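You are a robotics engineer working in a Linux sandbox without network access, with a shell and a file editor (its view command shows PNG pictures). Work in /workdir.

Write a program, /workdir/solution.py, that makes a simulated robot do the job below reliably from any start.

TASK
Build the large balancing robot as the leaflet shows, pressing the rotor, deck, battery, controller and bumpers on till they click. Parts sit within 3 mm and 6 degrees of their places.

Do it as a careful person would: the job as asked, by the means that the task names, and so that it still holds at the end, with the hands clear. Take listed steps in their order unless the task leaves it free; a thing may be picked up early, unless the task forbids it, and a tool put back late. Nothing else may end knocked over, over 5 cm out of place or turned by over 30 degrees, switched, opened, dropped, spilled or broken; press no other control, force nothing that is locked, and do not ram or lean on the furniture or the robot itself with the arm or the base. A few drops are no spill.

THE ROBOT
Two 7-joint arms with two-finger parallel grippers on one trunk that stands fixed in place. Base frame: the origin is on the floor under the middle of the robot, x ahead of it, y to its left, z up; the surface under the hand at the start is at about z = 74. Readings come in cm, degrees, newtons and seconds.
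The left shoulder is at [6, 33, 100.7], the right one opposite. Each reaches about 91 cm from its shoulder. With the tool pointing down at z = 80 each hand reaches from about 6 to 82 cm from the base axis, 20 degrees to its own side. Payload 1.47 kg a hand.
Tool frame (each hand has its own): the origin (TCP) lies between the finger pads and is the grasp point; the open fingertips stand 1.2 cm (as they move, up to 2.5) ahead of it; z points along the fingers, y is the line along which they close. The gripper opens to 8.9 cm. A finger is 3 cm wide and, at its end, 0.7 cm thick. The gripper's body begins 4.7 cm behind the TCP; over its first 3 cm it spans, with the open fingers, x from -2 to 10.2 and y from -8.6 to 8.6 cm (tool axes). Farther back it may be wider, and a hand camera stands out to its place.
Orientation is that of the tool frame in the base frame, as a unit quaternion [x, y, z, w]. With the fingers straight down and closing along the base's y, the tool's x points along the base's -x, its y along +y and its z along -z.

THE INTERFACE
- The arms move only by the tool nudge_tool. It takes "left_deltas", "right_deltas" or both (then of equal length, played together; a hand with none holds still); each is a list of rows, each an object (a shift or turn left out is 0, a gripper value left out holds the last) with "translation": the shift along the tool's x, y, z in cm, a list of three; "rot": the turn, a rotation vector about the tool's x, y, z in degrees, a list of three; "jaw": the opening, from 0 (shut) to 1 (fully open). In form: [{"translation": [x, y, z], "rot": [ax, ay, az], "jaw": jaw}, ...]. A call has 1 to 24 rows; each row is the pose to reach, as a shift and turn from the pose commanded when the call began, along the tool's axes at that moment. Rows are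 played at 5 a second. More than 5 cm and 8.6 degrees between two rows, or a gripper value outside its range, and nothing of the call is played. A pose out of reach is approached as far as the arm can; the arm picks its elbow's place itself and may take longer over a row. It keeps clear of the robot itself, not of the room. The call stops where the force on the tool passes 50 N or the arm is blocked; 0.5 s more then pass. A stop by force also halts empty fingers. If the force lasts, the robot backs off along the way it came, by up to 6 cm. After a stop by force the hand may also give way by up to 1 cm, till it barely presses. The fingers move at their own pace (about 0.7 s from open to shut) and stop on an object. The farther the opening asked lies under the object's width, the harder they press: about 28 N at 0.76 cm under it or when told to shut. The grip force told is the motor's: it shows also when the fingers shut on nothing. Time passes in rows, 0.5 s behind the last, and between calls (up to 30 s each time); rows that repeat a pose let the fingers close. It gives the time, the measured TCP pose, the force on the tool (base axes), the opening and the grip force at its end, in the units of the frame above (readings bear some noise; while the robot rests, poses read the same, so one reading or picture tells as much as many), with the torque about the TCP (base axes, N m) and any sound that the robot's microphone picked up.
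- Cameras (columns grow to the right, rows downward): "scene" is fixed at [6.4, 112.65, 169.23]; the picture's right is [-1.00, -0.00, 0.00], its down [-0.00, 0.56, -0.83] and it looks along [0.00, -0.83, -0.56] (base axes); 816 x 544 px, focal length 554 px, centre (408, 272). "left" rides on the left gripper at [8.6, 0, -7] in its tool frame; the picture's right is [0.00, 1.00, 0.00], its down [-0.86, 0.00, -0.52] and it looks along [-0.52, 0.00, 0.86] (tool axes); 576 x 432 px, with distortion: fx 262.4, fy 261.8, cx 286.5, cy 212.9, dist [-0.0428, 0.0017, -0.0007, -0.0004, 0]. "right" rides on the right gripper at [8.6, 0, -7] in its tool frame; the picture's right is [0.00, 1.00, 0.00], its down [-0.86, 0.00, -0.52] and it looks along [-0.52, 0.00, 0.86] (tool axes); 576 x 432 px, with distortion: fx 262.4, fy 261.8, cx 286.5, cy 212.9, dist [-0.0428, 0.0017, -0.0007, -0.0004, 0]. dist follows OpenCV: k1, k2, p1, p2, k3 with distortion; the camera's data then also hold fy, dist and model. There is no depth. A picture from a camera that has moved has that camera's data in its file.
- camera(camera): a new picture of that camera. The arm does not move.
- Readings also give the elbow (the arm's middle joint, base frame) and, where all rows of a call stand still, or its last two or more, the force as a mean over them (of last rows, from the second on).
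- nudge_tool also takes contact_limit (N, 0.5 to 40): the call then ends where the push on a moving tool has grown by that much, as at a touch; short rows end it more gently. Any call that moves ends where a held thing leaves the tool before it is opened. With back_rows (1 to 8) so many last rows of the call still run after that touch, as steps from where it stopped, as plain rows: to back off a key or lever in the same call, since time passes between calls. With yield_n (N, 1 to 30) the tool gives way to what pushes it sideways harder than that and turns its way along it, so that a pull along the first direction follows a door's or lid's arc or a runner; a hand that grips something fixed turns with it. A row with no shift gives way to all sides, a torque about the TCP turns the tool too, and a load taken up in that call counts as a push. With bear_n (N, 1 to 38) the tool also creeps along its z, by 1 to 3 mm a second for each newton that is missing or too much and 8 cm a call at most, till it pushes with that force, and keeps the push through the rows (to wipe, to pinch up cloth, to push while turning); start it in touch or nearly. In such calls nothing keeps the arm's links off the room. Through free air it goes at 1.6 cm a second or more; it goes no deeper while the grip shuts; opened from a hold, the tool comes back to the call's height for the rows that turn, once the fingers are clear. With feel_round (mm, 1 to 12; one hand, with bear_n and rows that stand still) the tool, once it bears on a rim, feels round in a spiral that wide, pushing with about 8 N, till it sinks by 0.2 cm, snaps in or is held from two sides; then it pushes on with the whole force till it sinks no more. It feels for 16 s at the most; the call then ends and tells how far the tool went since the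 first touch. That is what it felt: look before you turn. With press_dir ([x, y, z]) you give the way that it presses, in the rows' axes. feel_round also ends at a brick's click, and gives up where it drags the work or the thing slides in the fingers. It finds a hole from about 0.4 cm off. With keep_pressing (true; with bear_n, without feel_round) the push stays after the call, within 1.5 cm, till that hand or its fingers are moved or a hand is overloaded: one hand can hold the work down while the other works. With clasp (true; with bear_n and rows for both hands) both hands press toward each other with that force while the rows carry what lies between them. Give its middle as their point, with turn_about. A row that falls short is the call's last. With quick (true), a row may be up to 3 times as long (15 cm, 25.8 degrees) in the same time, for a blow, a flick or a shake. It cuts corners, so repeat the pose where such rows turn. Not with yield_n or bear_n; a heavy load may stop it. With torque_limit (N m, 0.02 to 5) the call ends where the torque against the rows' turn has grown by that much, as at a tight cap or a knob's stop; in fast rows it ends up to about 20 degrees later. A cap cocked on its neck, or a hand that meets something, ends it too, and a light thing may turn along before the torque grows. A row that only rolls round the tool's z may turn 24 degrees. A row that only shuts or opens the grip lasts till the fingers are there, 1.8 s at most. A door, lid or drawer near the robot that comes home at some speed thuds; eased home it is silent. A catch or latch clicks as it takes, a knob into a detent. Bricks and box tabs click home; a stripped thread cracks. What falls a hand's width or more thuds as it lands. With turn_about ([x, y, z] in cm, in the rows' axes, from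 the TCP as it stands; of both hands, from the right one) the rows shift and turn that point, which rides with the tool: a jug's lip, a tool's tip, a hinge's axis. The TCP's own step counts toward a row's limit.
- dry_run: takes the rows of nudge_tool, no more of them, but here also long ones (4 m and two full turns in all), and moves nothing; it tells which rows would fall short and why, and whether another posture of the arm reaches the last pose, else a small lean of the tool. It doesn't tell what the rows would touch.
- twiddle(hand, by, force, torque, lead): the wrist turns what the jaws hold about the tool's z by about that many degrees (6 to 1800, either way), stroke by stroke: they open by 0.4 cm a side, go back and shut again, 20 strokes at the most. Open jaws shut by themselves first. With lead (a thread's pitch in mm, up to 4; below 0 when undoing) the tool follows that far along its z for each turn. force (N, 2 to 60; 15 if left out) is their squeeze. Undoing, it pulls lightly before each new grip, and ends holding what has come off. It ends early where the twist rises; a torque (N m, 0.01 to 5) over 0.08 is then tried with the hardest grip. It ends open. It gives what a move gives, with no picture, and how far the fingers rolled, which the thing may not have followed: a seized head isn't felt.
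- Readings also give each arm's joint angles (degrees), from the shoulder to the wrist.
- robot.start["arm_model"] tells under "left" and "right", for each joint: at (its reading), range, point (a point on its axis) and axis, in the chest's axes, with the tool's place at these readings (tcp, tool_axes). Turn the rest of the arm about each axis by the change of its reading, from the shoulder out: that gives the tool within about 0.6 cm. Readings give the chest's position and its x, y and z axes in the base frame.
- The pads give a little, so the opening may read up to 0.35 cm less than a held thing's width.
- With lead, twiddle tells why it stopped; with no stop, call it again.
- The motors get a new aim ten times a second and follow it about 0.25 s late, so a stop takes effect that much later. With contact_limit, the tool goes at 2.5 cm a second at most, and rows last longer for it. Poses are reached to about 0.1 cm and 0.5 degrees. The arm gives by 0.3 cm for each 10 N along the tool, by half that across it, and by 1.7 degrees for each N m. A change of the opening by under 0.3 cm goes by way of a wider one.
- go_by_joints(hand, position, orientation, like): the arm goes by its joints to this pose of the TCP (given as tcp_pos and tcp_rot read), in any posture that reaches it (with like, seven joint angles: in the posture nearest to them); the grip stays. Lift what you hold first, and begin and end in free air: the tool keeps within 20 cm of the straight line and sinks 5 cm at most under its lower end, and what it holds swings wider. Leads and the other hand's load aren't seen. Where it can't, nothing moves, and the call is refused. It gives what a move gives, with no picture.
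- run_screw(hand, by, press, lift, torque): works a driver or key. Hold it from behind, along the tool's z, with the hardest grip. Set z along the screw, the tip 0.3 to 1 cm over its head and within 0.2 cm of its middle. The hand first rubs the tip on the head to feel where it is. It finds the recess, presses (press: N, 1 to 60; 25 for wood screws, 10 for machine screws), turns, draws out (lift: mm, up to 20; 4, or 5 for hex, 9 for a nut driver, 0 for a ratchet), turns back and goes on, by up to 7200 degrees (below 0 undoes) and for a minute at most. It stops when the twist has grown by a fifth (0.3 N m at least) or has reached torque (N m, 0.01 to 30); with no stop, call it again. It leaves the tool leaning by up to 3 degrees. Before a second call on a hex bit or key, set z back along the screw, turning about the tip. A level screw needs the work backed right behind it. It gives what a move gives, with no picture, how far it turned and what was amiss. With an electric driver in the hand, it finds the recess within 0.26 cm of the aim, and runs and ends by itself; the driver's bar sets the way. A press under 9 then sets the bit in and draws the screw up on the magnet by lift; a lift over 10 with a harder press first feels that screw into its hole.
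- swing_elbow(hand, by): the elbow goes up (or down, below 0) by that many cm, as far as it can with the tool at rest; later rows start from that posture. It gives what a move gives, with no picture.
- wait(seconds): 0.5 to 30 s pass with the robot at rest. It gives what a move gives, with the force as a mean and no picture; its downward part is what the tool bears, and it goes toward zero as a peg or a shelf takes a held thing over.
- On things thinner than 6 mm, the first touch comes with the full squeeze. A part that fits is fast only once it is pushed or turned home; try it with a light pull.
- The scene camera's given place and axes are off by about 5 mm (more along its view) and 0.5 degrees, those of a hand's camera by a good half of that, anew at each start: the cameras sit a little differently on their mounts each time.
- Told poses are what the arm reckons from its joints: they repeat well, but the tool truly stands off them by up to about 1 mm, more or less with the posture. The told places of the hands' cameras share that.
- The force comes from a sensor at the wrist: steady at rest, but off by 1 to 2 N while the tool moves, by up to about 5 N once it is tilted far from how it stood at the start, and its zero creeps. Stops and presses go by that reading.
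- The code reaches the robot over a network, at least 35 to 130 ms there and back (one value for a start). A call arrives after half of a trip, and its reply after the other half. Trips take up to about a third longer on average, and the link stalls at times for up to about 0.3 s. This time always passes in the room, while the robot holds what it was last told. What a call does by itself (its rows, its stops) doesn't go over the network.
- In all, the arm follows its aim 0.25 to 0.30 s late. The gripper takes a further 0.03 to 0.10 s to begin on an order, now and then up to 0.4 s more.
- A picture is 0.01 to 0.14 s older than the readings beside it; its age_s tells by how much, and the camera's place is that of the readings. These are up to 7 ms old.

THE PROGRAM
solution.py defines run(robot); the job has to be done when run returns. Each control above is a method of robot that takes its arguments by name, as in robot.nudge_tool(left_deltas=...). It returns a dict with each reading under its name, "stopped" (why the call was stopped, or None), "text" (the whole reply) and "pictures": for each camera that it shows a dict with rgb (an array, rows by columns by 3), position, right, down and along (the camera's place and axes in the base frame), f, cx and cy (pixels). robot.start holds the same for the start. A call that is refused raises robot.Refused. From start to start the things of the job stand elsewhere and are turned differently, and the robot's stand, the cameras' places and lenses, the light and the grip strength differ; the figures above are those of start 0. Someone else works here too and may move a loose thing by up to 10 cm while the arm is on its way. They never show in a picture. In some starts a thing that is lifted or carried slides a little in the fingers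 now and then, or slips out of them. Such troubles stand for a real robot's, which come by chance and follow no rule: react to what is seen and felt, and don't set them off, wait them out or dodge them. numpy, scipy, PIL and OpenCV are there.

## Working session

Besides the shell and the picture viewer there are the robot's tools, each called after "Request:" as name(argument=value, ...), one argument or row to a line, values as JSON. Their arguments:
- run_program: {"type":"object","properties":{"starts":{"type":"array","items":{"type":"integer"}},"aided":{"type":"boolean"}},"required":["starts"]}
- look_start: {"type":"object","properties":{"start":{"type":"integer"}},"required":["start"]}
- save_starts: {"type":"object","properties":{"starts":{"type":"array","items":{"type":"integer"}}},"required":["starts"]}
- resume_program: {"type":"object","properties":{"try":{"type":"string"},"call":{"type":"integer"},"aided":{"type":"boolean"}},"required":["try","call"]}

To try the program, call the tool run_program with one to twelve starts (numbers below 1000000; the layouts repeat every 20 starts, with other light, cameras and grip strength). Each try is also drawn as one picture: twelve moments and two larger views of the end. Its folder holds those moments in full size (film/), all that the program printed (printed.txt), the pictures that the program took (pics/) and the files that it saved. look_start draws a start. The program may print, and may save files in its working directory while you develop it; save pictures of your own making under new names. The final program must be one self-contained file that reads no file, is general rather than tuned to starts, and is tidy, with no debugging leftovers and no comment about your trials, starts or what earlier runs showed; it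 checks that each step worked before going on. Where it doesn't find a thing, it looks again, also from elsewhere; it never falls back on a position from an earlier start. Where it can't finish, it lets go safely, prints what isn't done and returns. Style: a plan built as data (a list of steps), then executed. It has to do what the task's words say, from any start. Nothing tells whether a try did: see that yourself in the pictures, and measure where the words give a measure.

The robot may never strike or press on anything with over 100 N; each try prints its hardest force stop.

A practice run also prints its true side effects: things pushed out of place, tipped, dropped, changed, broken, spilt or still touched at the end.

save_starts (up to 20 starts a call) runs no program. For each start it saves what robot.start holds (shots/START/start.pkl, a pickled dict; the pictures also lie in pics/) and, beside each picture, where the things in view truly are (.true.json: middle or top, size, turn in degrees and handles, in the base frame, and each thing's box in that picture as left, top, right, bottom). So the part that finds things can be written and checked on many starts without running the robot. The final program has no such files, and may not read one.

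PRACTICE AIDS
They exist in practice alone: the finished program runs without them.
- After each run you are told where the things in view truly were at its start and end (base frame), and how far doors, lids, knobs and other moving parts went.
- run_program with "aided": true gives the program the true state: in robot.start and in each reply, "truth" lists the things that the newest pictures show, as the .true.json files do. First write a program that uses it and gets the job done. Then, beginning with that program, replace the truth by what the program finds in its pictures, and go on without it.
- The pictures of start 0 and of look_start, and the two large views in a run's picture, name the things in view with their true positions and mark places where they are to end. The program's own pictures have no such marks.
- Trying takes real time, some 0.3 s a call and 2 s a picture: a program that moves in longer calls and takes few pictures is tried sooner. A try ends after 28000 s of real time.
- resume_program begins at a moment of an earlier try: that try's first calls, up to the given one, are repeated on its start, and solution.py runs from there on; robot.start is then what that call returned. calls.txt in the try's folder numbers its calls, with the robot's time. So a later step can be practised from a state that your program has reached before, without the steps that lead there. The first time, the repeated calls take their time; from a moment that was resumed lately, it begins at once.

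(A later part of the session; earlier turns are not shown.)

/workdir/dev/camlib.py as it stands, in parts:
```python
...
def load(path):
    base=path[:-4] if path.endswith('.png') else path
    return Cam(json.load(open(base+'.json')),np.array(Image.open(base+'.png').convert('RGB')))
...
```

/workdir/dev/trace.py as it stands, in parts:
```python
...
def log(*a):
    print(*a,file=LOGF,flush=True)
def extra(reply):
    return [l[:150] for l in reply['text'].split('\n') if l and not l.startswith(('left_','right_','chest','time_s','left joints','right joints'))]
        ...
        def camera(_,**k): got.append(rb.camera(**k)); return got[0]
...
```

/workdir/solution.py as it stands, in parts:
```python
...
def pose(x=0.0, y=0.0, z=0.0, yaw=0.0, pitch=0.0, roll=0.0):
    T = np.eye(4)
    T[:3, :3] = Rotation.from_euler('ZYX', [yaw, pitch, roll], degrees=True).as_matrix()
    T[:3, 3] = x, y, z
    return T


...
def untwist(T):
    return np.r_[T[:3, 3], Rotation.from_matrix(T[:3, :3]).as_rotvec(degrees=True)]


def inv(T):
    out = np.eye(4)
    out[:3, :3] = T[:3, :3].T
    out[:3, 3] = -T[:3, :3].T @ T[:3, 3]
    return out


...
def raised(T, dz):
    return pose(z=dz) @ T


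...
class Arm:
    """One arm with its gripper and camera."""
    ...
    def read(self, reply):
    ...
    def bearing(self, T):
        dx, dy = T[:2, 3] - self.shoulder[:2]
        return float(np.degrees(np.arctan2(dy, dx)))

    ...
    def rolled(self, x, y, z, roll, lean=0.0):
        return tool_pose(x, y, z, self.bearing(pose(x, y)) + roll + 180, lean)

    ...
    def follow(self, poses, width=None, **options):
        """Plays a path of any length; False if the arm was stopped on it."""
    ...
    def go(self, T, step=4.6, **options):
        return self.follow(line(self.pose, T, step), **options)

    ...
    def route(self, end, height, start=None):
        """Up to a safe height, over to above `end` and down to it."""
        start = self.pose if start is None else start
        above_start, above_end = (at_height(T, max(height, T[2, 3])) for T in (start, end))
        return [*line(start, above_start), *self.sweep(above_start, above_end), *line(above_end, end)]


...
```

```bash
cd /workdir; sed -e 's/the force on the tool changed by as much as was asked; the commanded pose now lies on the row.s line, as far along as the t.*/CONTACT/' runs/009_start0/trace.txt | cut -c1-260 | tail -n +20
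```

```text
  #19 l t=44.3 n=15 w=8.9  -> 45.95 8.01 100.98 err [ 0.02 -0.05  0.02 -0.25  0.05  0.01] F [ 0.  -0.2  0. ] w 8.88 g 0
  #20 l look [-0.03  0.04  0.1 ] [ 0.07 -0.05  0.13]
mount left [ 0.185  0.349  0.195  0.216 -0.334 -0.224]
===== rotor real 42
choose rotor 1.71 left rel yaw -105
  #21 l t=51.3 n=22 w=5.0  -> 35.23 -8.00 80.58 err [ 0.04  0.09 -0.1  -0.13 -0.09 -0.12] F [0.2 0.  0.3] w 5.00 g 0
  #22 l look [ 0.14 -0.01  0.11] [ 0.09 -0.01  0.1 ]
     fit rotor x1 share 0.78 (35.14 -8.00 74.03 | -96.79 -0.06 0.13) moved [ 0.11 -0.07  0.03  0.13 -0.06 -0.  ]
  #23 l t=52.7 n=3 w=3.6  -> 35.11 -7.92 78.99 err [-0.05 -0.06  0.02 -0.13 -0.09 -0.12] F [0.  0.  0.2] w 3.59 g 0
  #24 l t=54.9 n=6 w=None {'contact_limit': 4} -> 35.16 -8.00 77.11 err [ 0.02 -0.01 -0.03  0.07  0.34  0.36] F [-0.2  0.1  0.2] w 3.59 g 0
  #25 l t=56.5 n=3 w=0  -> 35.17 -7.99 77.11 err [ 0.01 -0.01  0.    0.    0.    0.  ] F [0.4 0.  0.2] w 2.00 g 27
  #26 l look [ 0.12 -0.02  0.14] [ 0.11 -0.1   0.09]
     fit rotor x1 share 0.77 (35.13 -8.01 74.05 | -96.93 -0.04 0.13) moved [ 0.04 -0.01  0.02 -0.01 -0.1  -0.  ]
hold (-0.04 0.04 3.06 | 74.64 0.14 179.78)
  #27 l t=58.7 n=6 w=None {'contact_limit': 15} -> 35.15 -8.03 80.08 err [-0.    0.04  0.03  0.    0.    0.  ] F [ 0.1  0.  -1.4] w 2.00 g 28
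  #28 l t=62.3 n=15 w=None  -> 53.22 5.91 82.14 err [ 0.02 -0.09  0.02  0.04 -0.19  0.19] F [-0.1  0.  -1.4] w 2.00 g 28
  #29 l look [0.07 0.02 0.  ] [ 0.1  -0.05  0.07]
     fit rotor x1 share 0.84 (53.17 5.88 79.07 | -81.98 0.14 -0.13) moved [ 0.01 -0.   -0.01  0.   -0.01 -0.  ]
hold (-0.04 0.05 3.07 | 74.64 0.14 179.78)
     fit floor x1 share 0.75 (53.12 5.76 73.90 | -96.88 0.03 -0.01) moved [ 0.04 -0.03 -0.1  -0.01  0.03 -0.09]
off [-0.107  0.068  0.571 -0.127  0.116 -0.102]
  #30 l t=63.7 n=2 w=None  -> 53.11 5.75 81.55 err [-0.04  0.06  0.02  0.08 -0.15 -0.47] F [-0.1  0.  -1.2] w 2.00 g 28
  #31 l look [0.04 0.09 0.08] [ 0.12 -0.05  0.13]
     fit rotor x1 share 0.83 (53.07 5.72 78.48 | -81.50 0.08 -0.08) moved [-0.    0.    0.    0.   -0.02 -0.  ]
hold (-0.04 0.05 3.07 | 74.64 0.16 179.78)
     fit floor x1 share 0.77 (53.10 5.73 73.86 | -96.80 0.03 -0.00) moved [ 0.03 -0.02 -0.14 -0.    0.03  0.08]
off [ 0.011 -0.032  0.021 -0.078  0.055  0.306]
  #32 l t=65.0 n=2 w=None  -> 53.21 5.78 81.50 err [ 0.07 -0.02  0.03  0.03 -0.09  0.27] F [ 0.1  0.  -1. ] w 2.00 g 28
  #33 l look [0.04 0.08 0.01] [ 0.13 -0.06  0.12]
     fit rotor x1 share 0.81 (53.17 5.75 78.43 | -82.00 0.07 -0.06) moved [ 0.    0.   -0.    0.03 -0.02 -0.  ]
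hold (-0.04 0.05 3.07 | 74.64 0.18 179.81)
     fit floor x1 share 0.72 (53.11 5.76 73.85 | -96.82 -0.00 -0.00) moved [-0.03  0.01 -0.15 -0.   -0.   -0.02]
off [ 0.025  0.051 -0.023 -0.059  0.067 -0.174]
  #34 l t=66.4 n=2 w=None  -> 53.08 5.77 81.60 err [-0.07  0.04 -0.08  0.05 -0.07  0.17] F [ 0.   0.1 -1.4] w 2.00 g 28
  #35 l t=70.7 n=18 w=None {'contact_limit': 4} -> 53.13 5.78 79.94 err [ 0.05 -0.02 -0.02  0.    0.    0.  ] F [ 0.3  0.  -1.1] w 2.00 g 28
   >> entry above seat 0.42 push 0.3
  #36 l t=72.1 n=12 w=None {'contact_limit': 4} -> 53.16 5.78 79.80 err [ 0.08 -0.02 -0.88  0.    0.    0.  ] F [ 0.8 -0.3 -2.8] w 2.00 g 28 heard: snap stopped in row 4 (left hand): the force on the tool changed by as much as was asked; the commanded pose now
   >> touch above seat 0.28 push -1.4
  #37 l look [0.01 0.04 0.02] [ 0.09 -0.05  0.13]
  #38 l t=73.8 n=5 w=None {'bear_n': 8} -> 53.16 5.78 79.80 err [0. 0. 0. 0. 0. 0.] F [-4.3  2.7  6.9] w 2.00 g 28
   >> bear 8 above seat 0.28 push 8.3
  #39 l t=75.5 n=5 w=None {'bear_n': 14} -> 53.19 5.78 79.73 err [ 0.03 -0.    0.07  0.01  0.11 -0.  ] F [-6.4  4.3 12.8] w 2.00 g 28
   >> bear 14 above seat 0.21 push 14.2
  #40 l t=77.1 n=5 w=None {'bear_n': 22} -> 53.21 5.78 79.69 err [ 0.02 -0.    0.04 -0.11  0.01 -0.  ] F [-9.2  6.4 20.7] w 2.00 g 28
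   >> bear 22 above seat 0.17 push 22.1
  #41 l t=78.7 n=5 w=None {'bear_n': 32} -> 53.22 5.77 79.69 err [ 0.01  0.01  0.   -0.11  0.01 -0.  ] F [-13.6   9.1  29.9] w 2.00 g 28
   >> bear 32 above seat 0.17 push 31.3
  #42 l t=79.8 n=2 w=None  -> 53.22 5.77 79.69 err [-0.    0.    0.94  0.    0.    0.  ] F [-5.7  4.4 13.2] w 2.00 g 27
   >> relax above seat 0.17 push 14.6
  #43 l look [0.08 0.03 0.04] [ 0.1  -0.05  0.11]
  #44 l t=82.1 n=3 w=2.8  -> 53.22 5.77 79.69 err [ 0.    0.    0.    0.11 -0.12  0.  ] F [ 0.1 -0.1  0. ] w 2.83 g 0
  #45 l t=83.8 n=5 w=None  -> 53.07 5.78 82.83 err [-0.15  0.01  0.86  0.03  0.46 -0.  ] F [ 0.1 -0.2 -0.1] w 2.83 g 0
  #46 l t=85.2 n=3 w=5.0  -> 53.07 5.78 82.84 err [ 0.   -0.   -0.01  0.    0.    0.  ] F [ 0.1 -0.2 -0.2] w 5.05 g 0
  #47 l look [ 0.06 -0.01  0.04] [ 0.15 -0.03  0.11]
     fit floor x1 share 0.72 (53.10 5.72 73.86 | -96.82 -0.07 0.05) moved [ 0.04 -0.01 -0.14  0.05 -0.07  0.  ]
     fit rotor x1 share 0.82 (53.09 5.73 76.73 | -81.82 -0.50 0.91) moved [-0.   -0.    0.37  0.88 -0.43 -0.  ]
PLACED rotor (-0.00 -0.00 2.87 | 15.00 -0.43 0.88) plan (-0.00 -0.00 2.50 | 15.00 0.00 0.00)
===== deck real 92
choose deck 1.91 left rel yaw -90
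  #48 l t=89.8 n=18 w=7.0  -> 32.35 -21.87 80.56 err [ 0.11  0.09 -0.11  0.24 -0.22 -0.1 ] F [-0.2  0.1  0. ] w 6.97 g 0
  #49 l look [-0.    0.04  0.13] [ 0.12 -0.05  0.1 ]
     fit deck x1 share 0.83 (30.54 -22.01 74.01 | -84.60 0.09 0.46) moved [ 0.07 -0.11  0.01  0.46  0.09  0.12]
  #50 l t=91.2 n=3 w=5.6  -> 32.17 -21.83 78.98 err [ 0.07 -0.03 -0.   -0.01  0.23  0.02] F [0.2 0.1 0. ] w 5.51 g 0
  #51 l t=93.5 n=6 w=None {'contact_limit': 4} -> 32.09 -21.90 76.89 err [-0.02  0.03  0.04  0.01 -0.23  0.02] F [ 0.1 -0.3  0.1] w 5.51 g 0
  #52 l t=95.1 n=3 w=0  -> 32.10 -21.91 76.91 err [ 0.01  0.01 -0.02  0.    0.    0.  ] F [ 0.2 -0.2  0.2] w 3.92 g 28
  #53 l look [-0.02  0.1   0.1 ] [ 0.1  -0.04  0.12]
     fit deck x1 share 0.71 (30.57 -22.09 73.94 | -84.51 0.02 0.91) moved [ 0.03  0.02 -0.07  0.34 -0.04  0.19]
hold (-1.53 0.03 2.98 | 89.79 -0.04 -178.97)
  #54 l t=97.3 n=6 w=None {'contact_limit': 15} -> 32.07 -21.92 79.93 err [-0.03  0.01 -0.02  0.    0.    0.  ] F [ 0.1 -0.2 -0.7] w 3.92 g 28
  #55 l t=101.5 n=18 w=None  -> 54.67 5.64 83.60 err [-0.09 -0.07  0.05  0.08 -0.12 -0.26] F [ 0.  -0.1 -0.2] w 3.92 g 28
  #56 l look [0.04 0.13 0.02] [ 0.1  -0.08  0.09]
     fit deck x1 share 0.62 (53.04 5.81 80.58 | -96.72 0.12 0.17) moved [-0.   -0.05 -0.07  0.15 -0.01 -0.14]
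hold (-1.58 0.03 3.05 | 89.93 -0.03 -178.81)
     fit floor x2 share 0.68 (53.15 5.76 73.90 | -96.80 0.02 0.01) moved [-0.04  0.05 -0.1   0.01  0.02  0.02]
off [-0.04  -0.188  0.485  0.155  0.107  0.081]
  #57 l t=103.0 n=2 w=None  -> 54.91 5.63 83.08 err [ 0.04 -0.05  0.03 -0.35  0.3  -0.19] F [-0.1 -0.2 -0.3] w 3.92 g 28
  #58 l look [0.03 0.02 0.13] [ 0.13 -0.05  0.1 ]
     fit deck x1 share 0.59 (53.28 5.77 80.04 | -96.69 -0.35 0.29) moved [ 0.   -0.01 -0.02  0.09 -0.    0.02]
hold (-1.59 0.03 3.06 | 89.91 -0.03 -178.72)
     fit floor x2 share 0.69 (53.13 5.72 73.88 | -96.82 0.01 -0.00) moved [ 0.04 -0.02 -0.12 -0.    0.01 -0.02]
off [-0.067  0.062 -0.038  0.288 -0.361  0.128]
  #59 l t=104.4 n=2 w=None  -> 54.80 5.53 83.04 err [-0.05  0.02  0.07  0.09  0.15  0.45] F [ 0.1  0.  -0.4] w 3.92 g 28
  #60 l look [0.07 0.12 0.05] [ 0.12 -0.06  0.11]
     fit deck x1 share 0.56 (53.17 5.72 80.00 | -97.26 0.15 0.31) moved [-0.01 -0.   -0.01  0.06  0.01 -0.08]
hold (-1.59 0.03 3.07 | 89.99 -0.04 -178.66)
     fit floor x2 share 0.67 (53.12 5.74 73.86 | -96.79 -0.01 0.00) moved [-0.01 -0.01 -0.14  0.   -0.01  0.03]
off [ 0.016 -0.029 -0.064  0.307  0.165 -0.469]
  #61 l t=105.8 n=2 w=None  -> 54.89 5.53 83.19 err [ 0.04  0.03 -0.1   0.14 -0.15 -0.11] F [-0.1 -0.2 -0.2] w 3.92 g 28
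  #62 l t=108.6 n=18 w=None {'contact_limit': 4} -> 54.81 5.52 82.45 err [-0.1   0.02 -0.9   0.    0.    0.  ] F [-0.7  0.2  0.1] w 3.92 g 28 stopped in row 11 (left hand): the force on the tool changed by as much as was asked; the commanded pose now lies on t
   >> entry above seat 0.61 push 0.3
  #63 l look [0.06 0.04 0.13] [ 0.11 -0.05  0.09]
  #64 l t=110.4 n=5 w=None {'bear_n': 8} -> 54.79 5.51 82.40 err [-0.02  0.01  0.05  0.01  0.23 -0.  ] F [-5.   2.6  8.2] w 3.92 g 28
   >> bear 8 above seat 0.56 push 8.4
  #65 l t=112.0 n=5 w=None {'bear_n': 14} -> 54.75 5.58 81.75 err [-0.03 -0.06  0.65 -0.09  0.35  0.  ] F [-8.9  4.4 10.3] w 3.92 g 27 heard: snap
   >> bear 14 above seat -0.09 push 10.5
  #66 l t=113.6 n=5 w=None {'bear_n': 22} -> 54.73 5.58 81.72 err [-0.02  0.    0.03  0.01  0.11  0.  ] F [-15.    7.5  22.7] w 3.92 g 28
   >> bear 22 above seat -0.12 push 22.9
  #67 l t=115.3 n=5 w=None {'bear_n': 32} -> 54.74 5.57 81.72 err [ 0.01  0.01 -0.    0.    0.    0.  ] F [-18.2  10.1  32.7] w 3.92 g 28
   >> bear 32 above seat -0.12 push 32.9
  #68 l t=116.3 n=2 w=None  -> 54.75 5.57 81.72 err [ 0.03 -0.    0.99  0.    0.    0.  ] F [-11.5   6.3  17.7] w 3.92 g 28
   >> relax above seat -0.12 push 17.9
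  #69 l look [0.12 0.09 0.03] [ 0.12 -0.05  0.09]
  #70 l t=118.7 n=3 w=4.8  -> 54.74 5.57 81.73 err [-0.01  0.   -0.01  0.03  0.46 -0.  ] F [ 0.1 -0.1  0. ] w 4.75 g 0
  #71 l t=120.6 n=6 w=None  -> 54.90 5.56 84.88 err [ 0.17 -0.01  0.85 -0.06 -1.03 -0.11] F [0.2 0.  0.2] w 4.75 g 0
  #72 l t=122.0 n=3 w=7.0  -> 54.89 5.57 84.87 err [-0.01 -0.01  0.01  0.    0.    0.  ] F [-0.2 -0.1  0. ] w 6.97 g 0
  #73 l look [0.01 0.02 0.14] [ 0.11 -0.06  0.09]
     fit floor x2 share 0.64 (53.15 5.73 73.91 | -96.69 0.02 -0.00) moved [ 0.01  0.03 -0.09 -0.    0.02  0.1 ]
     fit deck x1 share 0.00 (53.36 5.71 78.81 | -96.83 0.31 3.02) moved [-0.    0.13  0.11  3.02  0.28 -0.15]
PLACED deck (-0.00 0.20 4.91 | -0.14 0.29 3.02) plan (-0.00 0.07 4.80 | 0.00 0.00 -0.00)
===== battery real 148
choose battery 1.39 right rel yaw 0
  #74 l t=127.4 n=22 w=None  -> 32.04 52.01 106.07 err [ 0.04  0.02 -0.07 -0.   -0.36  0.16] F [ 0.2  0.  -0.1] w 6.97 g 0
  #75 r t=130.7 n=12 w=5.0  -> 52.51 -41.65 85.27 err [ 0.02 -0.05  0.03 -0.1  -0.23  0.16] F [ 0.1  0.2 -0.3] w 5.00 g 0
  #76 r look [-0.01 -0.03  0.1 ] [ 0.05 -0.05 -0.11]
     fit battery x1 share 0.83 (52.48 -41.71 74.01 | -174.71 0.01 -0.02) moved [ 0.02  0.01  0.01 -0.02  0.01 -0.71]
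  #77 r t=132.0 n=3 w=3.6  -> 52.44 -41.72 83.83 err [-0.04  0.   -0.02  0.33  0.36  0.02] F [ 0.   0.1 -0.2] w 3.59 g 0
  #78 r t=134.9 n=7 w=None {'contact_limit': 4} -> 52.51 -41.75 80.16 err [ 0.03  0.04 -0.05 -0.21 -0.35 -0.1 ] F [ 0.1  0.2 -0.2] w 3.59 g 0
  #79 r t=136.6 n=3 w=0  -> 52.51 -41.74 80.16 err [ 0.   -0.01 -0.    0.    0.    0.  ] F [ 0.2  0.4 -0.2] w 2.00 g 28
  #80 r look [0.09 0.05 0.1 ] [ 0.04  0.02 -0.11]
     fit battery x1 share 0.80 (52.46 -41.77 74.00 | -175.13 0.06 -0.08) moved [ 0.03  0.03 -0.01  0.03  0.   -0.32]
hold (-0.02 0.01 6.16 | -179.58 -0.37 179.80)
  #81 r t=138.7 n=7 w=None {'contact_limit': 15} -> 52.48 -41.77 83.13 err [-0.03  0.03  0.03 -0.01  0.11  0.  ] F [-0.1  0.2 -0.9] w 2.00 g 28
  #82 r t=143.0 n=21 w=None  -> 55.20 5.21 96.60 err [-0.39  0.15 -9.03  0.11  0.29  0.53] F [-0.2  0.8 -0.9] w 2.00 g 28 right hand out of reach, approached as far as the arm can: row 18 (row 18: joint 1 at its end (1 is at the shoulder); short by 0.4 cm and 
  #83 r look [-0.09 -0.08  0.05] [-0.03  0.05 -0.12]
     fit battery x1 share 0.98 (55.23 5.19 90.44 | -97.29 0.28 -0.03) moved [-0.02 -0.   -0.   -0.01  0.06 -0.02]
hold (-0.00 0.01 6.16 | -179.57 -0.43 179.79)
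     fit floor x3 share 0.05 (53.26 6.05 74.00 | -96.79 -0.00 -0.00) moved [-0.33  0.07 -0.   -0.   -0.   -0.08]
off [ 0.594  0.24   9.486 -0.026  0.282 -0.504]
```

```bash
cd /workdir && grep "#82" runs/009_start0/trace.txt | cut -c100-; python - <<'E'
import pickle
d=pickle.load(open('shots/0/start.pkl','rb'))
for h in ('left','right'):
    m=d['arm_model'][h]
    print(h,{k:v for k,v in m.items() if k!='joints'})
    for j in m['joints']: print('  ',j)
print(d['text'][:1500])
E
head -19 runs/009_start0/trace.txt | cut -c1-160
```

```text
 0.8 -0.9] w 2.00 g 28 right hand out of reach, approached as far as the arm can: row 18 (row 18: joint 1 at its end (1 is at the shoulder); short by 0.4 cm and 1.0 degrees)
left {'at': [61.33, -25.32, -22.97, 119.95, -9.65, 83.72, -138.54], 'range': [[-175.0, 175.0], [-116.0, 118.0], [-175.0, 175.0], [-3.0, 181.0], [-175.0, 175.0], [-95.0, 178.0], [-175.0, 175.0]], 'point': [[6.0, 33.0, 0.0], [6.0, 33.0, 0.0], [-0.01, 43.99, 26.48], [3.88, 41.14, 28.55], [30.89, 19.03, 32.38], [30.89, 19.03, 32.38], [36.58, 14.0, 22.67]], 'axis': [[0.0, 0.0, -1.0], [0.8774, 0.4798, 0.0], [0.2052, -0.3753, -0.9039], [0.6386, 0.7512, -0.1669], [-0.7451, 0.6578, 0.11], [0.6618, 0.7497, -0.0003], [0.0007, -0.0001, 1.0]], 'slides': [False, False, False, False, False, False, False], 'tcp': [36.57, 14.01, 7.69], 'tool_axes': [[-1.0, -0.0004, 0.0007], [-0.0004, 1.0, 0.0001], [-0.0007, 0.0001, -1.0]]}
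  #1 l t=5.0 n=22 w=None  -> 37.52 43.26 106.61 err [-0.09  0.01  0.03 -0.07  0.25 -0.07] F [ 0.  -0.1  0.2] w 8.88 g 0
  #2 l t=7.7 n=10 w=None  -> 32.05 52.01 106.07 err [ 0.05  0.02 -0.07  0.07 -0.22  0.16] F [-0.1 -0.1  0.1] w 8.88 g 0
  #3 r t=9.7 n=7 w=8.9  -> 44.98 -20.03 101.07 err [ 0.   -0.04 -0.07 -0.22  0.05  0.26] F [ 0.   0.2 -0.2] w 8.88 g 0
  #4 r look [-0.02 -0.11  0.04] [-0.01 -0.01 -0.11]
  #5 r t=13.5 n=15 w=8.9  -> 45.02 -19.97 100.92 err [ 0.04  0.    0.08  0.02 -0.26 -0.32] F [-0.1  0.   0. ] w 8.88 g 0
  #6 r look [-0.03  0.14  0.08] [ 0.03  0.04 -0.08]
  #7 r t=17.2 n=15 w=8.9  -> 44.98 -20.01 101.01 err [-0.01  0.02 -0.01 -0.06  0.25  0.03] F [ 0.1  0.1 -0.1] w 8.88 g 0
  #8 r look [0.03 0.11 0.05] [ 0.07 -0.01 -0.08]
  #9 r t=20.9 n=15 w=8.9  -> 45.01 -19.97 100.98 err [-0.03  0.    0.02 -0.13 -0.22 -0.01] F [ 0.1  0.2 -0.4] w 8.88 g 0
  #10 r look [-0.07 -0.1   0.12] [ 0.05 -0.05 -0.08]
mount right [-0.031  0.022  0.142  0.146  0.191  0.139]
  #11 r t=25.6 n=14 w=None  -> 31.96 -52.02 106.11 err [-0.02  0.04 -0.11 -0.07 -0.22 -0.16] F [0.  0.1 0. ] w 8.88 g 0
  #12 l t=30.6 n=22 w=8.9  -> 48.04 19.68 101.95 err [-0.03 -0.08  0.12 -0.35 -0.36  0.14] F [0.  0.1 0.3] w 8.88 g 0
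  #13 l t=32.9 n=8 w=8.9  -> 46.02 7.98 101.03 err [-0.01 -0.02 -0.03  0.44  0.17 -0.33] F [-0.1  0.   0.1] w 8.88 g 0
  #14 l look [-0.1  -0.    0.09] [ 0.1  -0.05  0.12]
  #15 l t=36.6 n=15 w=8.9  -> 46.09 8.06 101.03 err [-0.04 -0.1  -0.03 -0.03 -0.41  0.17] F [ 0.   0.1 -0.1] w 8.88 g 0
  #16 l look [0.1  0.04 0.14] [ 0.11 -0.07  0.14]
  #17 l t=40.4 n=15 w=8.9  -> 45.95 7.98 100.96 err [-0.05  0.01  0.04 -0.24  0.09 -0.1 ] F [-0.2  0.1  0. ] w 8.88 g 0
  #18 l look [0.11 0.03 0.17] [ 0.12 -0.05  0.13]Traceback (most recent call last):
  File "<stdin>", line 6, in <module>
KeyError: 'joints'
```

View /workdir/runs/009_start0/film.png

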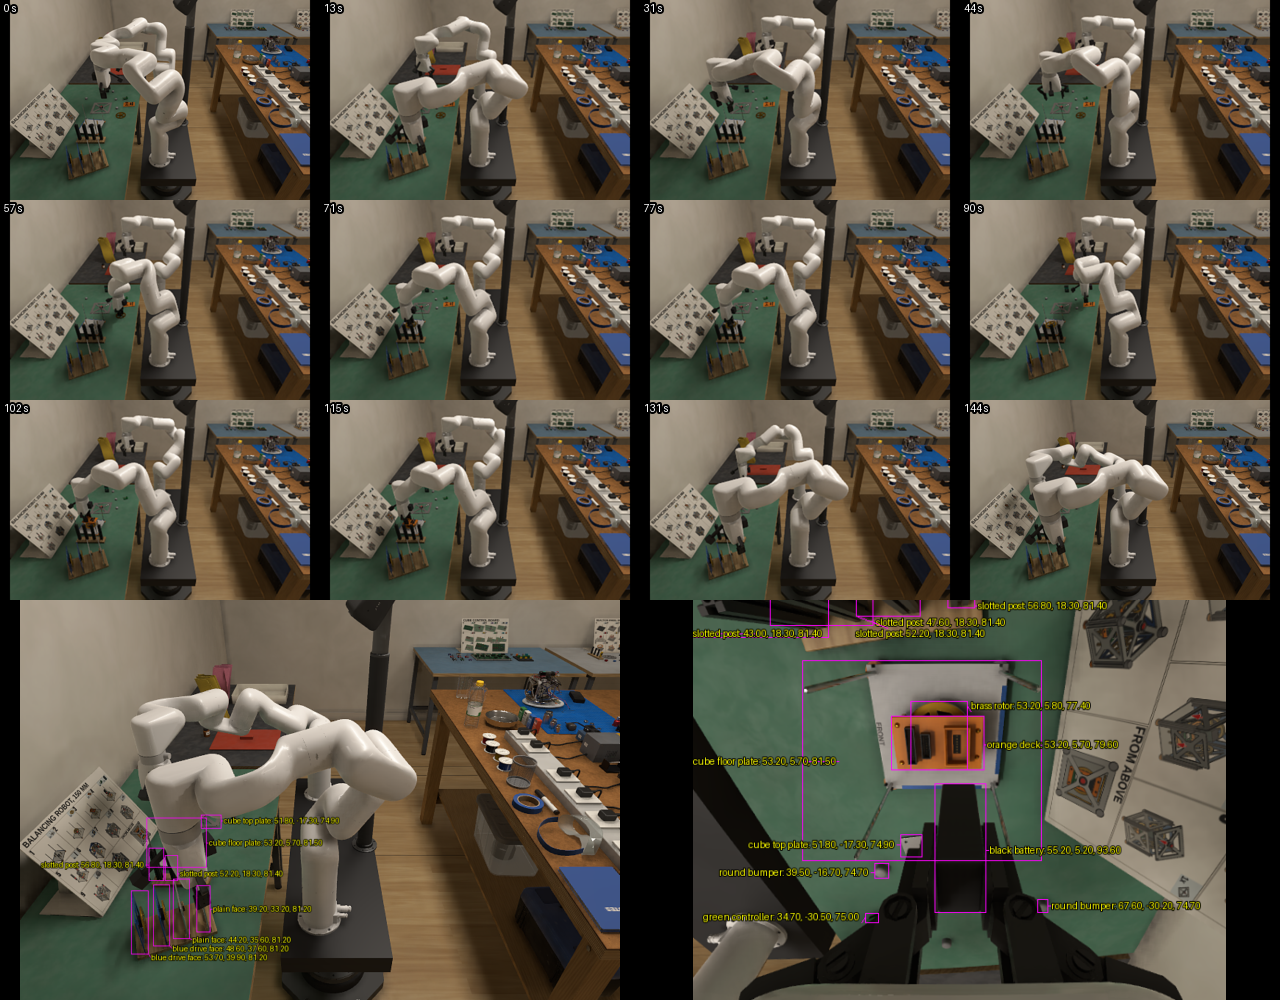

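```bash
cd /workdir && python - <<'E'
import pickle
d=pickle.load(open('shots/0/start.pkl','rb'))
print(d['arm_model']['right'])
print(d['text'][:900])
for s in range(20):
    d=pickle.load(open(f'shots/{s}/start.pkl','rb'))
    print(s,d['left_joint angles'],d['right_joint angles'],d['arm_model']['left']['point'][0],d['arm_model']['right']['point'][0],d['chest position'], d['left_tcp_pos'],d['right_tcp_pos'])
E
cat > dev/x2.py <<'E'
def run(robot):
    a=Arm(robot,'right')
    def J(tag): log(tag,a.reply['right_joint angles'],a.reply['right_elbow'])
    J('start')
    a.follow(a.route(a.rolled(52,-41,95,-100),95)); J('A')
    a.follow(a.route(a.rolled(50,-10,95,-100),95)); J('B')
    cmd=np.zeros(6); P0=a.pose.copy()
    def raw(v,n=1,**o):
        nonlocal cmd
        v=np.array(v,float)
        r=robot.nudge_tool(right_deltas=[{'translation':v[:3].tolist(),'rot':v[3:].tolist()}]*n,**o); a.read(r); cmd=cmd+v
        log(np.round(v,2),n,o or '','-> resid',np.round(untwist(inv(P0)@a.pose)-cmd,2),r['right_joint angles'])
    raw([0]*6,3)
    for v in ([.05,0,0,0,0,0],[-.05,0,0,0,0,0],[0,.05,0,0,0,0],[0,-.05,0,0,0,0],[0,0,0,0,0,.2],[0,0,0,0,0,-.2]):
        for k in range(4): raw(v,2)
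    for v in ([0,0,1,0,0,0],[0,0,1,0,0,0],[0,0,-1,0,0,0],[0,0,-1,0,0,0],[0,0,1,0,0,0]): raw(v,1)
    for v in ([0.1,0,.5,0,0,0],[-0.1,0,.5,0,0,0],[0,.1,.5,0,0,0],[0,-.1,.5,0,0,0],[0,0,.5,0,0,.3],[0,0,.5,0,0,-.3]): raw(v,1)
    for v in ([0,0,-3,0,0,0],[0,0,1,0,0,0],[0.1,0,.5,0,0,0],[-0.1,0,.5,0,0,0],[0,.1,.5,0,0,0],[0,-.1,.5,0,0,0],[0,0,.5,0,0,.3],[0,0,.5,0,0,-.3]): raw(v,1,contact_limit=5)
E
cat src/[a-y]_*.py dev/trace.py dev/x2.py > solution.py
```

```text
{'at': [83.26, -19.88, -51.6, 122.56, -16.41, 70.86, -141.07], 'range': [[-175.0, 175.0], [-116.0, 118.0], [-175.0, 175.0], [-3.0, 181.0], [-175.0, 175.0], [-95.0, 178.0], [-175.0, 175.0]], 'point': [[6.0, -33.0, 0.0], [6.0, -33.0, 0.0], [4.83, -42.89, 27.55], [9.28, -40.33, 28.66], [37.73, -20.19, 24.45], [37.73, -20.19, 24.45], [43.64, -15.42, 14.75]], 'axis': [[0.0, 0.0, 1.0], [-0.9931, 0.1174, 0.0], [-0.0399, -0.3377, 0.9404], [-0.5304, 0.8048, 0.2665], [0.7352, 0.5932, -0.3281], [-0.6281, 0.7782, -0.0004], [0.0001, -0.0005, -1.0]], 'slides': [False, False, False, False, False, False, False], 'tcp': [43.64, -15.42, -0.23], 'tool_axes': [[-1.0, 0.0005, -0.0001], [0.0005, 1.0, -0.0005], [0.0001, -0.0005, -1.0]]}
time_s: 0.0
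left_tcp_pos: [36.58, 14.0, 108.4]
left_tcp_rot: [0.0, 1.0, 0.0, 0.0]
left_ft_force: [0.0, 0.0, 0.0]
left_torque: [0.0, 0.0, 0.0]
left_width: 8.88
left_grip_force: 0.1
left_joint angles: [61.3, -25.3, -23.0, 119.9, -9.6, 83.7, -138.5]
left_elbow: [3.91, 41.08, 129.29]
right_tcp_pos: [43.63, -15.42, 100.46]
right_tcp_rot: [0.0, 1.0, 0.0, 0.0]
right_ft_force: [0.0, 0.0, 0.0]
right_torque: [0.0, 0.0, 0.0]
right_width: 8.88
right_grip_force: 0.0
right_joint angles: [83.3, -19.9, -51.6, 122.6, -16.4, 70.9, -141.1]
right_elbow: [9.3, -40.31, 129.39]
chest position: [-0.0, -0.0, 100.69]
chest axes: [[1.0, -0.0002, 0.0], [0.0002, 1.0, 0.0], [0.0, 0.0, 1.0]]
0 [61.3, -25.3, -23.0, 119.9, -9.6, 83.7, -138.5] [83.3, -19.9, -51.6, 122.6, -16.4, 70.9, -141.1] [6.0, 33.0, 0.0] [6.0, -33.0, 0.0] [-0.0, -0.0, 100.69] [36.58, 14.0, 108.4] [43.63, -15.42, 100.46]
1 [-68.6, -19.2, 44.0, 117.7, 13.6, 76.7, 150.6] [27.4, -2.5, 4.1, 113.0, 0.1, 69.5, -148.6] [6.0, 33.0, 0.0] [6.0, -33.0, 0.0] [-0.01, 0.01, 100.71] [45.24, 45.38, 104.39] [45.5, -8.69, 100.8]
2 [38.3, -18.2, -14.3, 115.8, -4.5, 81.9, -154.7] [83.5, -17.3, -52.0, 122.6, -14.5, 68.9, -141.9] [6.0, 33.0, 0.0] [6.0, -33.0, 0.0] [-0.01, 0.0, 100.71] [42.17, 19.03, 108.27] [43.93, -14.55, 99.61]
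3 [39.4, -14.9, -13.7, 114.3, -3.6, 80.2, -153.3] [78.5, -33.9, -44.0, 117.7, -22.9, 88.3, -139.4] [6.0, 33.0, 0.0] [6.0, -33.0, 0.0] [-0.02, -0.0, 100.71] [43.12, 16.85, 107.46] [40.91, -21.74, 108.53]
4 [82.7, -44.8, -45.4, 122.2, -30.2, 92.4, -134.5] [30.2, -5.5, -0.6, 116.1, -0.1, 69.4, -150.4] [6.0, 33.0, 0.0] [6.0, -33.0, 0.0] [0.02, 0.02, 100.7] [39.27, 24.41, 107.51] [44.96, -10.89, 100.9]
5 [-28.2, -15.6, -22.6, 126.7, -6.4, 67.9, 132.3] [54.5, -10.6, -25.4, 117.3, -4.8, 72.4, -149.1] [6.0, 33.0, 0.0] [6.0, -33.0, 0.0] [0.0, 0.0, 100.71] [30.06, 65.01, 99.75] [44.26, -13.58, 102.65]
6 [-63.0, -35.9, 34.5, 126.4, 19.4, 84.6, 144.1] [25.0, 5.9, 13.5, 92.2, -1.4, 82.0, -141.4] [6.0, 33.0, 0.0] [6.0, -33.0, 0.0] [-0.01, 0.0, 100.68] [38.35, 42.18, 106.4] [46.22, -2.04, 107.57]
7 [82.8, -38.9, -48.2, 124.1, -28.2, 84.8, -135.5] [35.7, -6.4, -6.4, 115.7, -0.8, 70.6, -150.3] [6.0, 33.0, 0.0] [6.0, -33.0, 0.0] [0.01, 0.0, 100.7] [40.74, 22.02, 104.76] [44.86, -11.45, 101.69]
8 [37.5, -22.9, -16.7, 129.0, -6.7, 73.1, -156.0] [83.1, -20.6, -50.7, 120.3, -16.5, 73.6, -140.9] [6.0, 33.0, 0.0] [6.0, -33.0, 0.0] [-0.02, -0.01, 100.69] [40.83, 21.73, 102.42] [43.62, -15.51, 102.15]
9 [39.7, -14.5, -13.9, 116.8, -3.6, 77.4, -153.0] [83.3, -21.0, -52.4, 125.1, -17.7, 69.0, -140.6] [6.0, 33.0, 0.0] [6.0, -33.0, 0.0] [0.01, 0.01, 100.69] [43.2, 16.55, 105.69] [43.41, -16.03, 99.15]
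10 [82.8, -47.6, -43.7, 120.7, -31.0, 96.6, -133.9] [40.7, -12.7, -2.2, 110.1, -0.5, 82.6, -141.4] [6.0, 33.0, 0.0] [6.0, -33.0, 0.0] [0.01, 0.0, 100.71] [38.45, 25.73, 109.16] [38.42, -7.49, 109.06]
11 [48.9, -10.8, -20.2, 113.9, -3.8, 76.3, -150.0] [81.0, -31.9, -47.9, 122.4, -23.3, 81.0, -138.3] [6.0, 33.0, 0.0] [6.0, -33.0, 0.0] [-0.01, -0.0, 100.69] [44.21, 13.81, 105.11] [41.74, -19.98, 104.49]
12 [-55.1, -15.4, 7.6, 120.8, 2.1, 74.5, 131.7] [84.5, -25.1, -49.8, 116.4, -19.2, 80.9, -139.3] [6.0, 33.0, 0.0] [6.0, -33.0, 0.0] [-0.01, 0.0, 100.7] [33.61, 62.02, 103.95] [43.09, -16.91, 105.83]
13 [43.1, -8.7, -14.7, 120.0, -2.3, 68.5, -150.7] [86.2, -36.1, -59.5, 126.6, -31.6, 76.0, -139.3] [6.0, 33.0, 0.0] [6.0, -33.0, 0.0] [0.01, -0.0, 100.69] [44.32, 13.11, 100.32] [44.33, -23.79, 99.42]
14 [54.2, -40.7, -30.1, 124.2, -19.0, 92.3, -150.1] [83.4, -17.1, -49.3, 112.0, -13.1, 79.6, -142.2] [6.0, 33.0, 0.0] [6.0, -33.0, 0.0] [-0.01, 0.02, 100.7] [36.3, 28.81, 109.9] [44.13, -14.02, 106.26]
15 [-29.8, -15.9, -17.7, 121.6, -4.7, 73.6, 134.5] [22.7, 1.2, 4.9, 106.0, -0.2, 72.9, -152.5] [6.0, 33.0, 0.0] [6.0, -33.0, 0.0] [-0.01, -0.01, 100.68] [31.96, 63.54, 103.25] [49.0, -10.65, 102.51]
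16 [61.0, -41.8, -44.1, 128.0, -27.6, 85.4, -152.4] [42.8, -13.1, -4.1, 113.1, -1.0, 80.1, -141.1] [6.0, 33.0, 0.0] [6.0, -33.0, 0.0] [-0.01, 0.0, 100.7] [40.21, 32.97, 104.42] [38.38, -7.68, 107.39]
17 [61.0, -22.4, -22.0, 117.7, -8.3, 83.5, -138.7] [82.7, -29.1, -49.2, 121.2, -22.1, 79.6, -138.4] [6.0, 33.0, 0.0] [6.0, -33.0, 0.0] [0.01, -0.0, 100.71] [37.06, 12.51, 108.58] [42.35, -18.67, 104.17]
18 [-63.5, -29.5, 39.3, 115.4, 18.2, 88.3, 151.4] [28.1, 2.3, 7.2, 105.5, -0.3, 72.2, -144.5] [6.0, 33.0, 0.0] [6.0, -33.0, 0.0] [-0.02, -0.0, 100.71] [42.21, 39.77, 109.86] [46.05, -4.77, 102.01]
19 [-56.7, -35.8, 35.6, 127.8, 20.1, 83.1, 150.9] [28.5, 9.9, 12.3, 101.1, -2.3, 69.3, -138.5] [6.0, 33.0, 0.0] [6.0, -33.0, 0.0] [-0.0, -0.01, 100.7] [39.44, 38.2, 105.36] [46.28, 0.57, 99.04]
```

Request:
run_program(
  starts=[0],
  aided=true,
)

```text
start 0: the program ran to its end; ended at 56 s after 47 calls; force stops 0; side effects: none; picture: runs/010_start0/film.png
truly, at the start (base frame, cm): cube floor plate middle [53.2, 5.8, 81.5], turned -97.0 degrees; slotted post middle [43.0, 18.3, 81.4], turned -90.0 degrees; slotted post middle [47.6, 18.3, 81.4], turned -90.0 degrees; slotted post middle [52.2, 18.3, 81.4], turned -90.0 degrees; slotted post middle [56.8, 18.3, 81.4], turned -90.0 degrees; plain face middle [39.2, 33.2, 81.2], turned -65.0 degrees; plain face middle [44.2, 35.6, 81.2], turned -65.0 degrees; blue drive face middle [48.6, 37.6, 81.2], turned -65.0 degrees; blue drive face middle [53.7, 39.9, 81.2], turned -65.0 degrees; cube top plate middle [51.8, -17.3, 74.9], turned -178.0 degrees; brass rotor middle [35.2, -8.0, 74.7], turned 114.0 degrees; orange deck middle [30.6, -22.0, 74.8], turned -85.0 degrees; black battery middle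 [52.5, -41.7, 77.2], turned -174.0 degrees; green controller middle [34.7, -30.5, 75.0], turned -156.0 degrees; round bumper middle [42.4, -29.0, 74.7], turned 125.0 degrees; round bumper middle [67.6, -30.2, 74.7], turned 163.0 degrees
truly, at the end (base frame, cm): cube floor plate middle [53.2, 5.8, 81.5], turned -97.0 degrees; slotted post middle [43.0, 18.3, 81.4], turned -90.0 degrees; slotted post middle [47.6, 18.3, 81.4], turned -90.0 degrees; slotted post middle [52.2, 18.3, 81.4], turned -90.0 degrees; slotted post middle [56.8, 18.3, 81.4], turned -90.0 degrees; plain face middle [39.2, 33.2, 81.2], turned -65.0 degrees; plain face middle [44.2, 35.6, 81.2], turned -65.0 degrees; blue drive face middle [48.6, 37.6, 81.2], turned -65.0 degrees; blue drive face middle [53.7, 39.9, 81.2], turned -65.0 degrees; cube top plate middle [51.8, -17.3, 74.9], turned -178.0 degrees; brass rotor middle [35.2, -8.0, 74.7], turned 114.0 degrees; orange deck middle [30.6, -22.0, 74.8], turned -85.0 degrees; black battery middle [52.5, -41.7, 77.2], turned -174.0 degrees; green controller middle [34.7, -30.5, 75.0], turned -156.0 degrees; round bumper middle [42.4, -29.0, 74.7], turned 125.0 degrees; round bumper middle [67.6, -30.2, 74.7], turned 163.0 degrees
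```

```bash
cd /workdir && cat runs/010_start0/trace.txt | cut -c1-200
```

```text
start [83.3, -19.9, -51.6, 122.6, -16.4, 70.9, -141.1] [9.3, -40.31, 129.39]
  #1 r t=5.0 n=22 w=None  -> 50.19 -28.58 97.43 err [ 0.02 -0.    0.    0.25 -0.07  0.06] F [-0.1  0.  -0.1] w 8.88 g 0
  #2 r t=9.5 n=19 w=None  -> 52.02 -41.04 95.11 err [ 0.03 -0.03 -0.11  0.    0.    0.08] F [0.1 0.2 0. ] w 8.88 g 0
A [36.1, 0.7, -46.2, 119.1, 0.6, 60.4, 99.5] [11.51, -33.7, 130.02]
  #3 r t=12.3 n=11 w=None  -> 49.91 -9.93 94.79 err [-0.09  0.06  0.21 -0.23  0.46 -0.22] F [-0.1  0.   0. ] w 8.88 g 0
B [59.3, 7.3, -32.8, 112.7, 4.1, 61.4, 96.9] [12.6, -27.5, 129.22]
[0. 0. 0. 0. 0. 0.] 3  -> resid [ 0.04  0.   -0.01  0.    0.    0.  ] [59.3, 7.3, -32.9, 112.8, 4.1, 61.4, 96.9]
[0.05 0.   0.   0.   0.   0.  ] 2  -> resid [-0.01  0.    0.    0.    0.    0.  ] [59.3, 7.3, -32.9, 112.8, 4.1, 61.4, 96.9]
[0.05 0.   0.   0.   0.   0.  ] 2  -> resid [ 0.07  0.03 -0.1   0.    0.    0.  ] [59.3, 7.1, -32.9, 112.8, 4.0, 61.5, 96.9]
[0.05 0.   0.   0.   0.   0.  ] 2  -> resid [ 0.01  0.03 -0.09  0.    0.    0.  ] [59.3, 7.1, -32.9, 112.8, 4.0, 61.5, 96.9]
[0.05 0.   0.   0.   0.   0.  ] 2  -> resid [ 0.07 -0.03 -0.07  0.    0.    0.  ] [59.1, 7.2, -33.0, 112.7, 4.1, 61.6, 96.7]
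[-0.05  0.    0.    0.    0.    0.  ] 2  -> resid [ 0.12 -0.02 -0.07  0.    0.    0.  ] [59.1, 7.2, -33.0, 112.7, 4.0, 61.6, 96.7]
[-0.05  0.    0.    0.    0.    0.  ] 2  -> resid [ 0.04  0.06 -0.08  0.    0.    0.  ] [59.2, 7.1, -32.9, 112.8, 4.0, 61.5, 96.9]
[-0.05  0.    0.    0.    0.    0.  ] 2  -> resid [ 0.09  0.05 -0.08  0.    0.    0.  ] [59.2, 7.1, -32.9, 112.8, 4.0, 61.5, 96.9]
[-0.05  0.    0.    0.    0.    0.  ] 2  -> resid [ 0.04 -0.01 -0.07  0.    0.    0.  ] [59.3, 7.2, -32.8, 112.7, 4.0, 61.6, 97.0]
[0.   0.05 0.   0.   0.   0.  ] 2  -> resid [ 0.05 -0.05 -0.07  0.    0.    0.  ] [59.3, 7.2, -32.8, 112.7, 4.0, 61.5, 97.0]
[0.   0.05 0.   0.   0.   0.  ] 2  -> resid [ 0.01  0.03 -0.07  0.    0.    0.  ] [59.3, 7.0, -32.8, 112.9, 3.9, 61.5, 97.1]
[0.   0.05 0.   0.   0.   0.  ] 2  -> resid [ 0.02 -0.02 -0.07  0.    0.    0.  ] [59.3, 7.0, -32.8, 112.9, 3.9, 61.5, 97.1]
[0.   0.05 0.   0.   0.   0.  ] 2  -> resid [ 0.09  0.04 -0.07  0.09 -0.07  0.  ] [59.4, 6.7, -32.8, 113.2, 3.7, 61.4, 97.2]
[ 0.   -0.05  0.    0.    0.    0.  ] 2  -> resid [ 0.1  -0.   -0.04 -0.   -0.    0.16] [59.3, 6.9, -32.8, 113.0, 3.9, 61.4, 97.1]
[ 0.   -0.05  0.    0.    0.    0.  ] 2  -> resid [ 0.1   0.06 -0.04  0.    0.    0.  ] [59.3, 6.9, -32.8, 113.0, 3.8, 61.4, 97.1]
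[ 0.   -0.05  0.    0.    0.    0.  ] 2  -> resid [ 0.04 -0.03 -0.05  0.    0.    0.  ] [59.2, 7.2, -32.8, 112.7, 4.0, 61.5, 97.0]
[ 0.   -0.05  0.    0.    0.    0.  ] 2  -> resid [ 0.04  0.02 -0.05  0.    0.    0.  ] [59.2, 7.2, -32.8, 112.7, 4.0, 61.5, 97.0]
[0.  0.  0.  0.  0.  0.2] 2  -> resid [ 0.04  0.02 -0.05  0.    0.   -0.2 ] [59.2, 7.2, -32.8, 112.7, 4.0, 61.5, 97.0]
[0.  0.  0.  0.  0.  0.2] 2  -> resid [ 0.04  0.02 -0.05  0.09 -0.07  0.17] [59.3, 7.2, -32.8, 112.7, 4.0, 61.5, 97.5]
[0.  0.  0.  0.  0.  0.2] 2  -> resid [ 0.04  0.02 -0.05  0.09 -0.07 -0.03] [59.3, 7.2, -32.8, 112.7, 4.0, 61.5, 97.5]
[0.  0.  0.  0.  0.  0.2] 2  -> resid [ 0.04  0.02 -0.05  0.09 -0.07 -0.23] [59.3, 7.2, -32.8, 112.7, 4.0, 61.5, 97.5]
[ 0.   0.   0.   0.   0.  -0.2] 2  -> resid [ 0.03  0.03 -0.05  0.09 -0.07 -0.03] [59.3, 7.2, -32.8, 112.7, 4.0, 61.5, 97.5]
[ 0.   0.   0.   0.   0.  -0.2] 2  -> resid [ 0.02  0.03 -0.05  0.09 -0.07  0.17] [59.3, 7.2, -32.8, 112.7, 4.0, 61.5, 97.5]
[ 0.   0.   0.   0.   0.  -0.2] 2  -> resid [ 0.04  0.02 -0.05  0.09 -0.07  0.37] [59.3, 7.2, -32.8, 112.7, 4.0, 61.5, 97.5]
[ 0.   0.   0.   0.   0.  -0.2] 2  -> resid [ 0.03  0.03 -0.05  0.09 -0.07  0.  ] [59.2, 7.2, -32.7, 112.7, 4.0, 61.5, 97.0]
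[0. 0. 1. 0. 0. 0.] 1  -> resid [ 0.09  0.02 -0.06  0.09 -0.07  0.16] [58.9, 7.8, -32.6, 113.7, 4.5, 60.0, 96.6]
[0. 0. 1. 0. 0. 0.] 1  -> resid [ 0.03  0.03  0.03  0.09 -0.07  0.16] [58.7, 8.6, -32.4, 114.7, 4.9, 58.4, 96.3]
[ 0.  0. -1.  0.  0.  0.] 1  -> resid [ 0.06 -0.   -0.07  0.28 -0.2   0.  ] [58.7, 7.7, -32.3, 113.8, 4.4, 59.8, 96.7]
[ 0.  0. -1.  0.  0.  0.] 1  -> resid [ 0.09  0.04 -0.04  0.35 -0.11  0.  ] [58.7, 6.9, -32.3, 113.1, 3.9, 61.1, 97.0]
[0. 0. 1. 0. 0. 0.] 1  -> resid [ 0.11  0.03 -0.04  0.28 -0.2   0.16] [58.5, 7.6, -32.1, 114.0, 4.3, 59.6, 96.7]
[0.1 0.  0.5 0.  0.  0. ] 1  -> resid [ 0.05  0.05 -0.03  0.28 -0.2   0.  ] [58.4, 7.9, -32.0, 114.5, 4.6, 58.8, 96.4]
[-0.1  0.   0.5  0.   0.   0. ] 1  -> resid [ 0.06  0.03  0.01  0.28 -0.2   0.  ] [58.3, 8.4, -31.9, 114.9, 4.8, 58.1, 96.4]
[0.  0.1 0.5 0.  0.  0. ] 1  -> resid [ 0.01 -0.02 -0.03  0.28 -0.2   0.  ] [58.3, 8.5, -31.8, 115.6, 4.9, 57.3, 96.3]
[ 0.  -0.1  0.5  0.   0.   0. ] 1  -> resid [ 0.04 -0.   -0.01  0.28 -0.2   0.  ] [58.1, 9.2, -31.7, 115.7, 5.4, 56.6, 96.0]
[0.  0.  0.5 0.  0.  0.3] 1  -> resid [ 0.05  0.03  0.    0.28 -0.2   0.27] [58.0, 9.5, -31.6, 116.2, 5.6, 55.8, 96.3]
[ 0.   0.   0.5  0.   0.  -0.3] 1  -> resid [ 0.01 -0.01  0.02  0.28 -0.2   0.  ] [57.8, 10.0, -31.4, 116.6, 6.0, 55.1, 95.6]
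[ 0.  0. -3.  0.  0.  0.] 1 {'contact_limit': 5} -> resid [ 0.07  0.   -0.05  0.35 -0.11  0.  ] [57.9, 7.6, -31.4, 114.0, 4.2, 59.6, 96.8]
[0. 0. 1. 0. 0. 0.] 1 {'contact_limit': 5} -> resid [ 0.06  0.01 -0.01  0.28 -0.2   0.  ] [57.7, 8.3, -31.2, 114.9, 4.7, 58.2, 96.5]
[0.1 0.  0.5 0.  0.  0. ] 1 {'contact_limit': 5} -> resid [ 0.04 -0.01 -0.01  0.28 -0.2   0.  ] [57.5, 8.7, -31.2, 115.4, 4.9, 57.3, 96.2]
[-0.1  0.   0.5  0.   0.   0. ] 1 {'contact_limit': 5} -> resid [ 0.03 -0.04 -0.05  0.28 -0.2   0.  ] [57.5, 9.1, -31.0, 115.7, 5.2, 56.6, 96.1]
[0.  0.1 0.5 0.  0.  0. ] 1 {'contact_limit': 5} -> resid [ 0.09  0.01 -0.08  0.28 -0.2   0.  ] [57.4, 9.2, -31.0, 116.4, 5.3, 55.8, 96.0]
[ 0.  -0.1  0.5  0.   0.   0. ] 1 {'contact_limit': 5} -> resid [ 0.12 -0.03 -0.02  0.28 -0.2   0.16] [57.2, 9.9, -30.8, 116.6, 5.8, 55.1, 95.6]
[0.  0.  0.5 0.  0.  0.3] 1 {'contact_limit': 5} -> resid [ 0.05 -0.   -0.05  0.18 -0.14  0.27] [57.2, 10.2, -30.8, 117.0, 6.0, 54.4, 96.0]
[ 0.   0.   0.5  0.   0.  -0.3] 1 {'contact_limit': 5} -> resid [ 0.03  0.01 -0.05  0.28 -0.2   0.  ] [57.0, 10.7, -30.6, 117.4, 6.3, 53.6, 95.3]
```

```bash
cd /workdir
cat > dev/x2.py <<'E'
def run(robot):
    for name,sg in (('right',1),('left',-1)):
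        a=Arm(robot,name)
        for x,y,z,roll,lean in ((32,52,106,0,0),(52,41,93,16,0),(55,-5,96,45,0),(28,20,93,150,0),(60,10,102,-150,0),(76,30,93,140,12),(30,30,93,-100,0),(32,52,106,0,0)):
            T=a.rolled(x,-y*sg,z,roll,lean); t0=a.reply['time_s']; r0=time.time()
            try:
                a.read(robot.go_by_joints(hand=name,position=T[:3,3].tolist(),orientation=Rotation.from_matrix(T[:3,:3]).as_quat().tolist(),like=[sg*a.bearing(T),0,0,110,0,70,-sg*roll]))
            except robot.Refused as e: log('refused',e); continue
            log(name,x,y,z,roll,'dt %.1f real %.1f'%(a.reply['time_s']-t0,time.time()-r0),np.round(untwist(inv(T)@a.pose),2),a.reply[name+'_joint angles'],extra(a.reply))
            if abs(roll)==150:
                a.go(raised(a.pose,-6)); log(a.reply[name+'_joint angles'])
                a.go(raised(a.pose,6),0.3); log(a.reply[name+'_joint angles'])
E
cat src/[a-y]_*.py dev/trace.py dev/x2.py > solution.py
```

```text
(no output)
```

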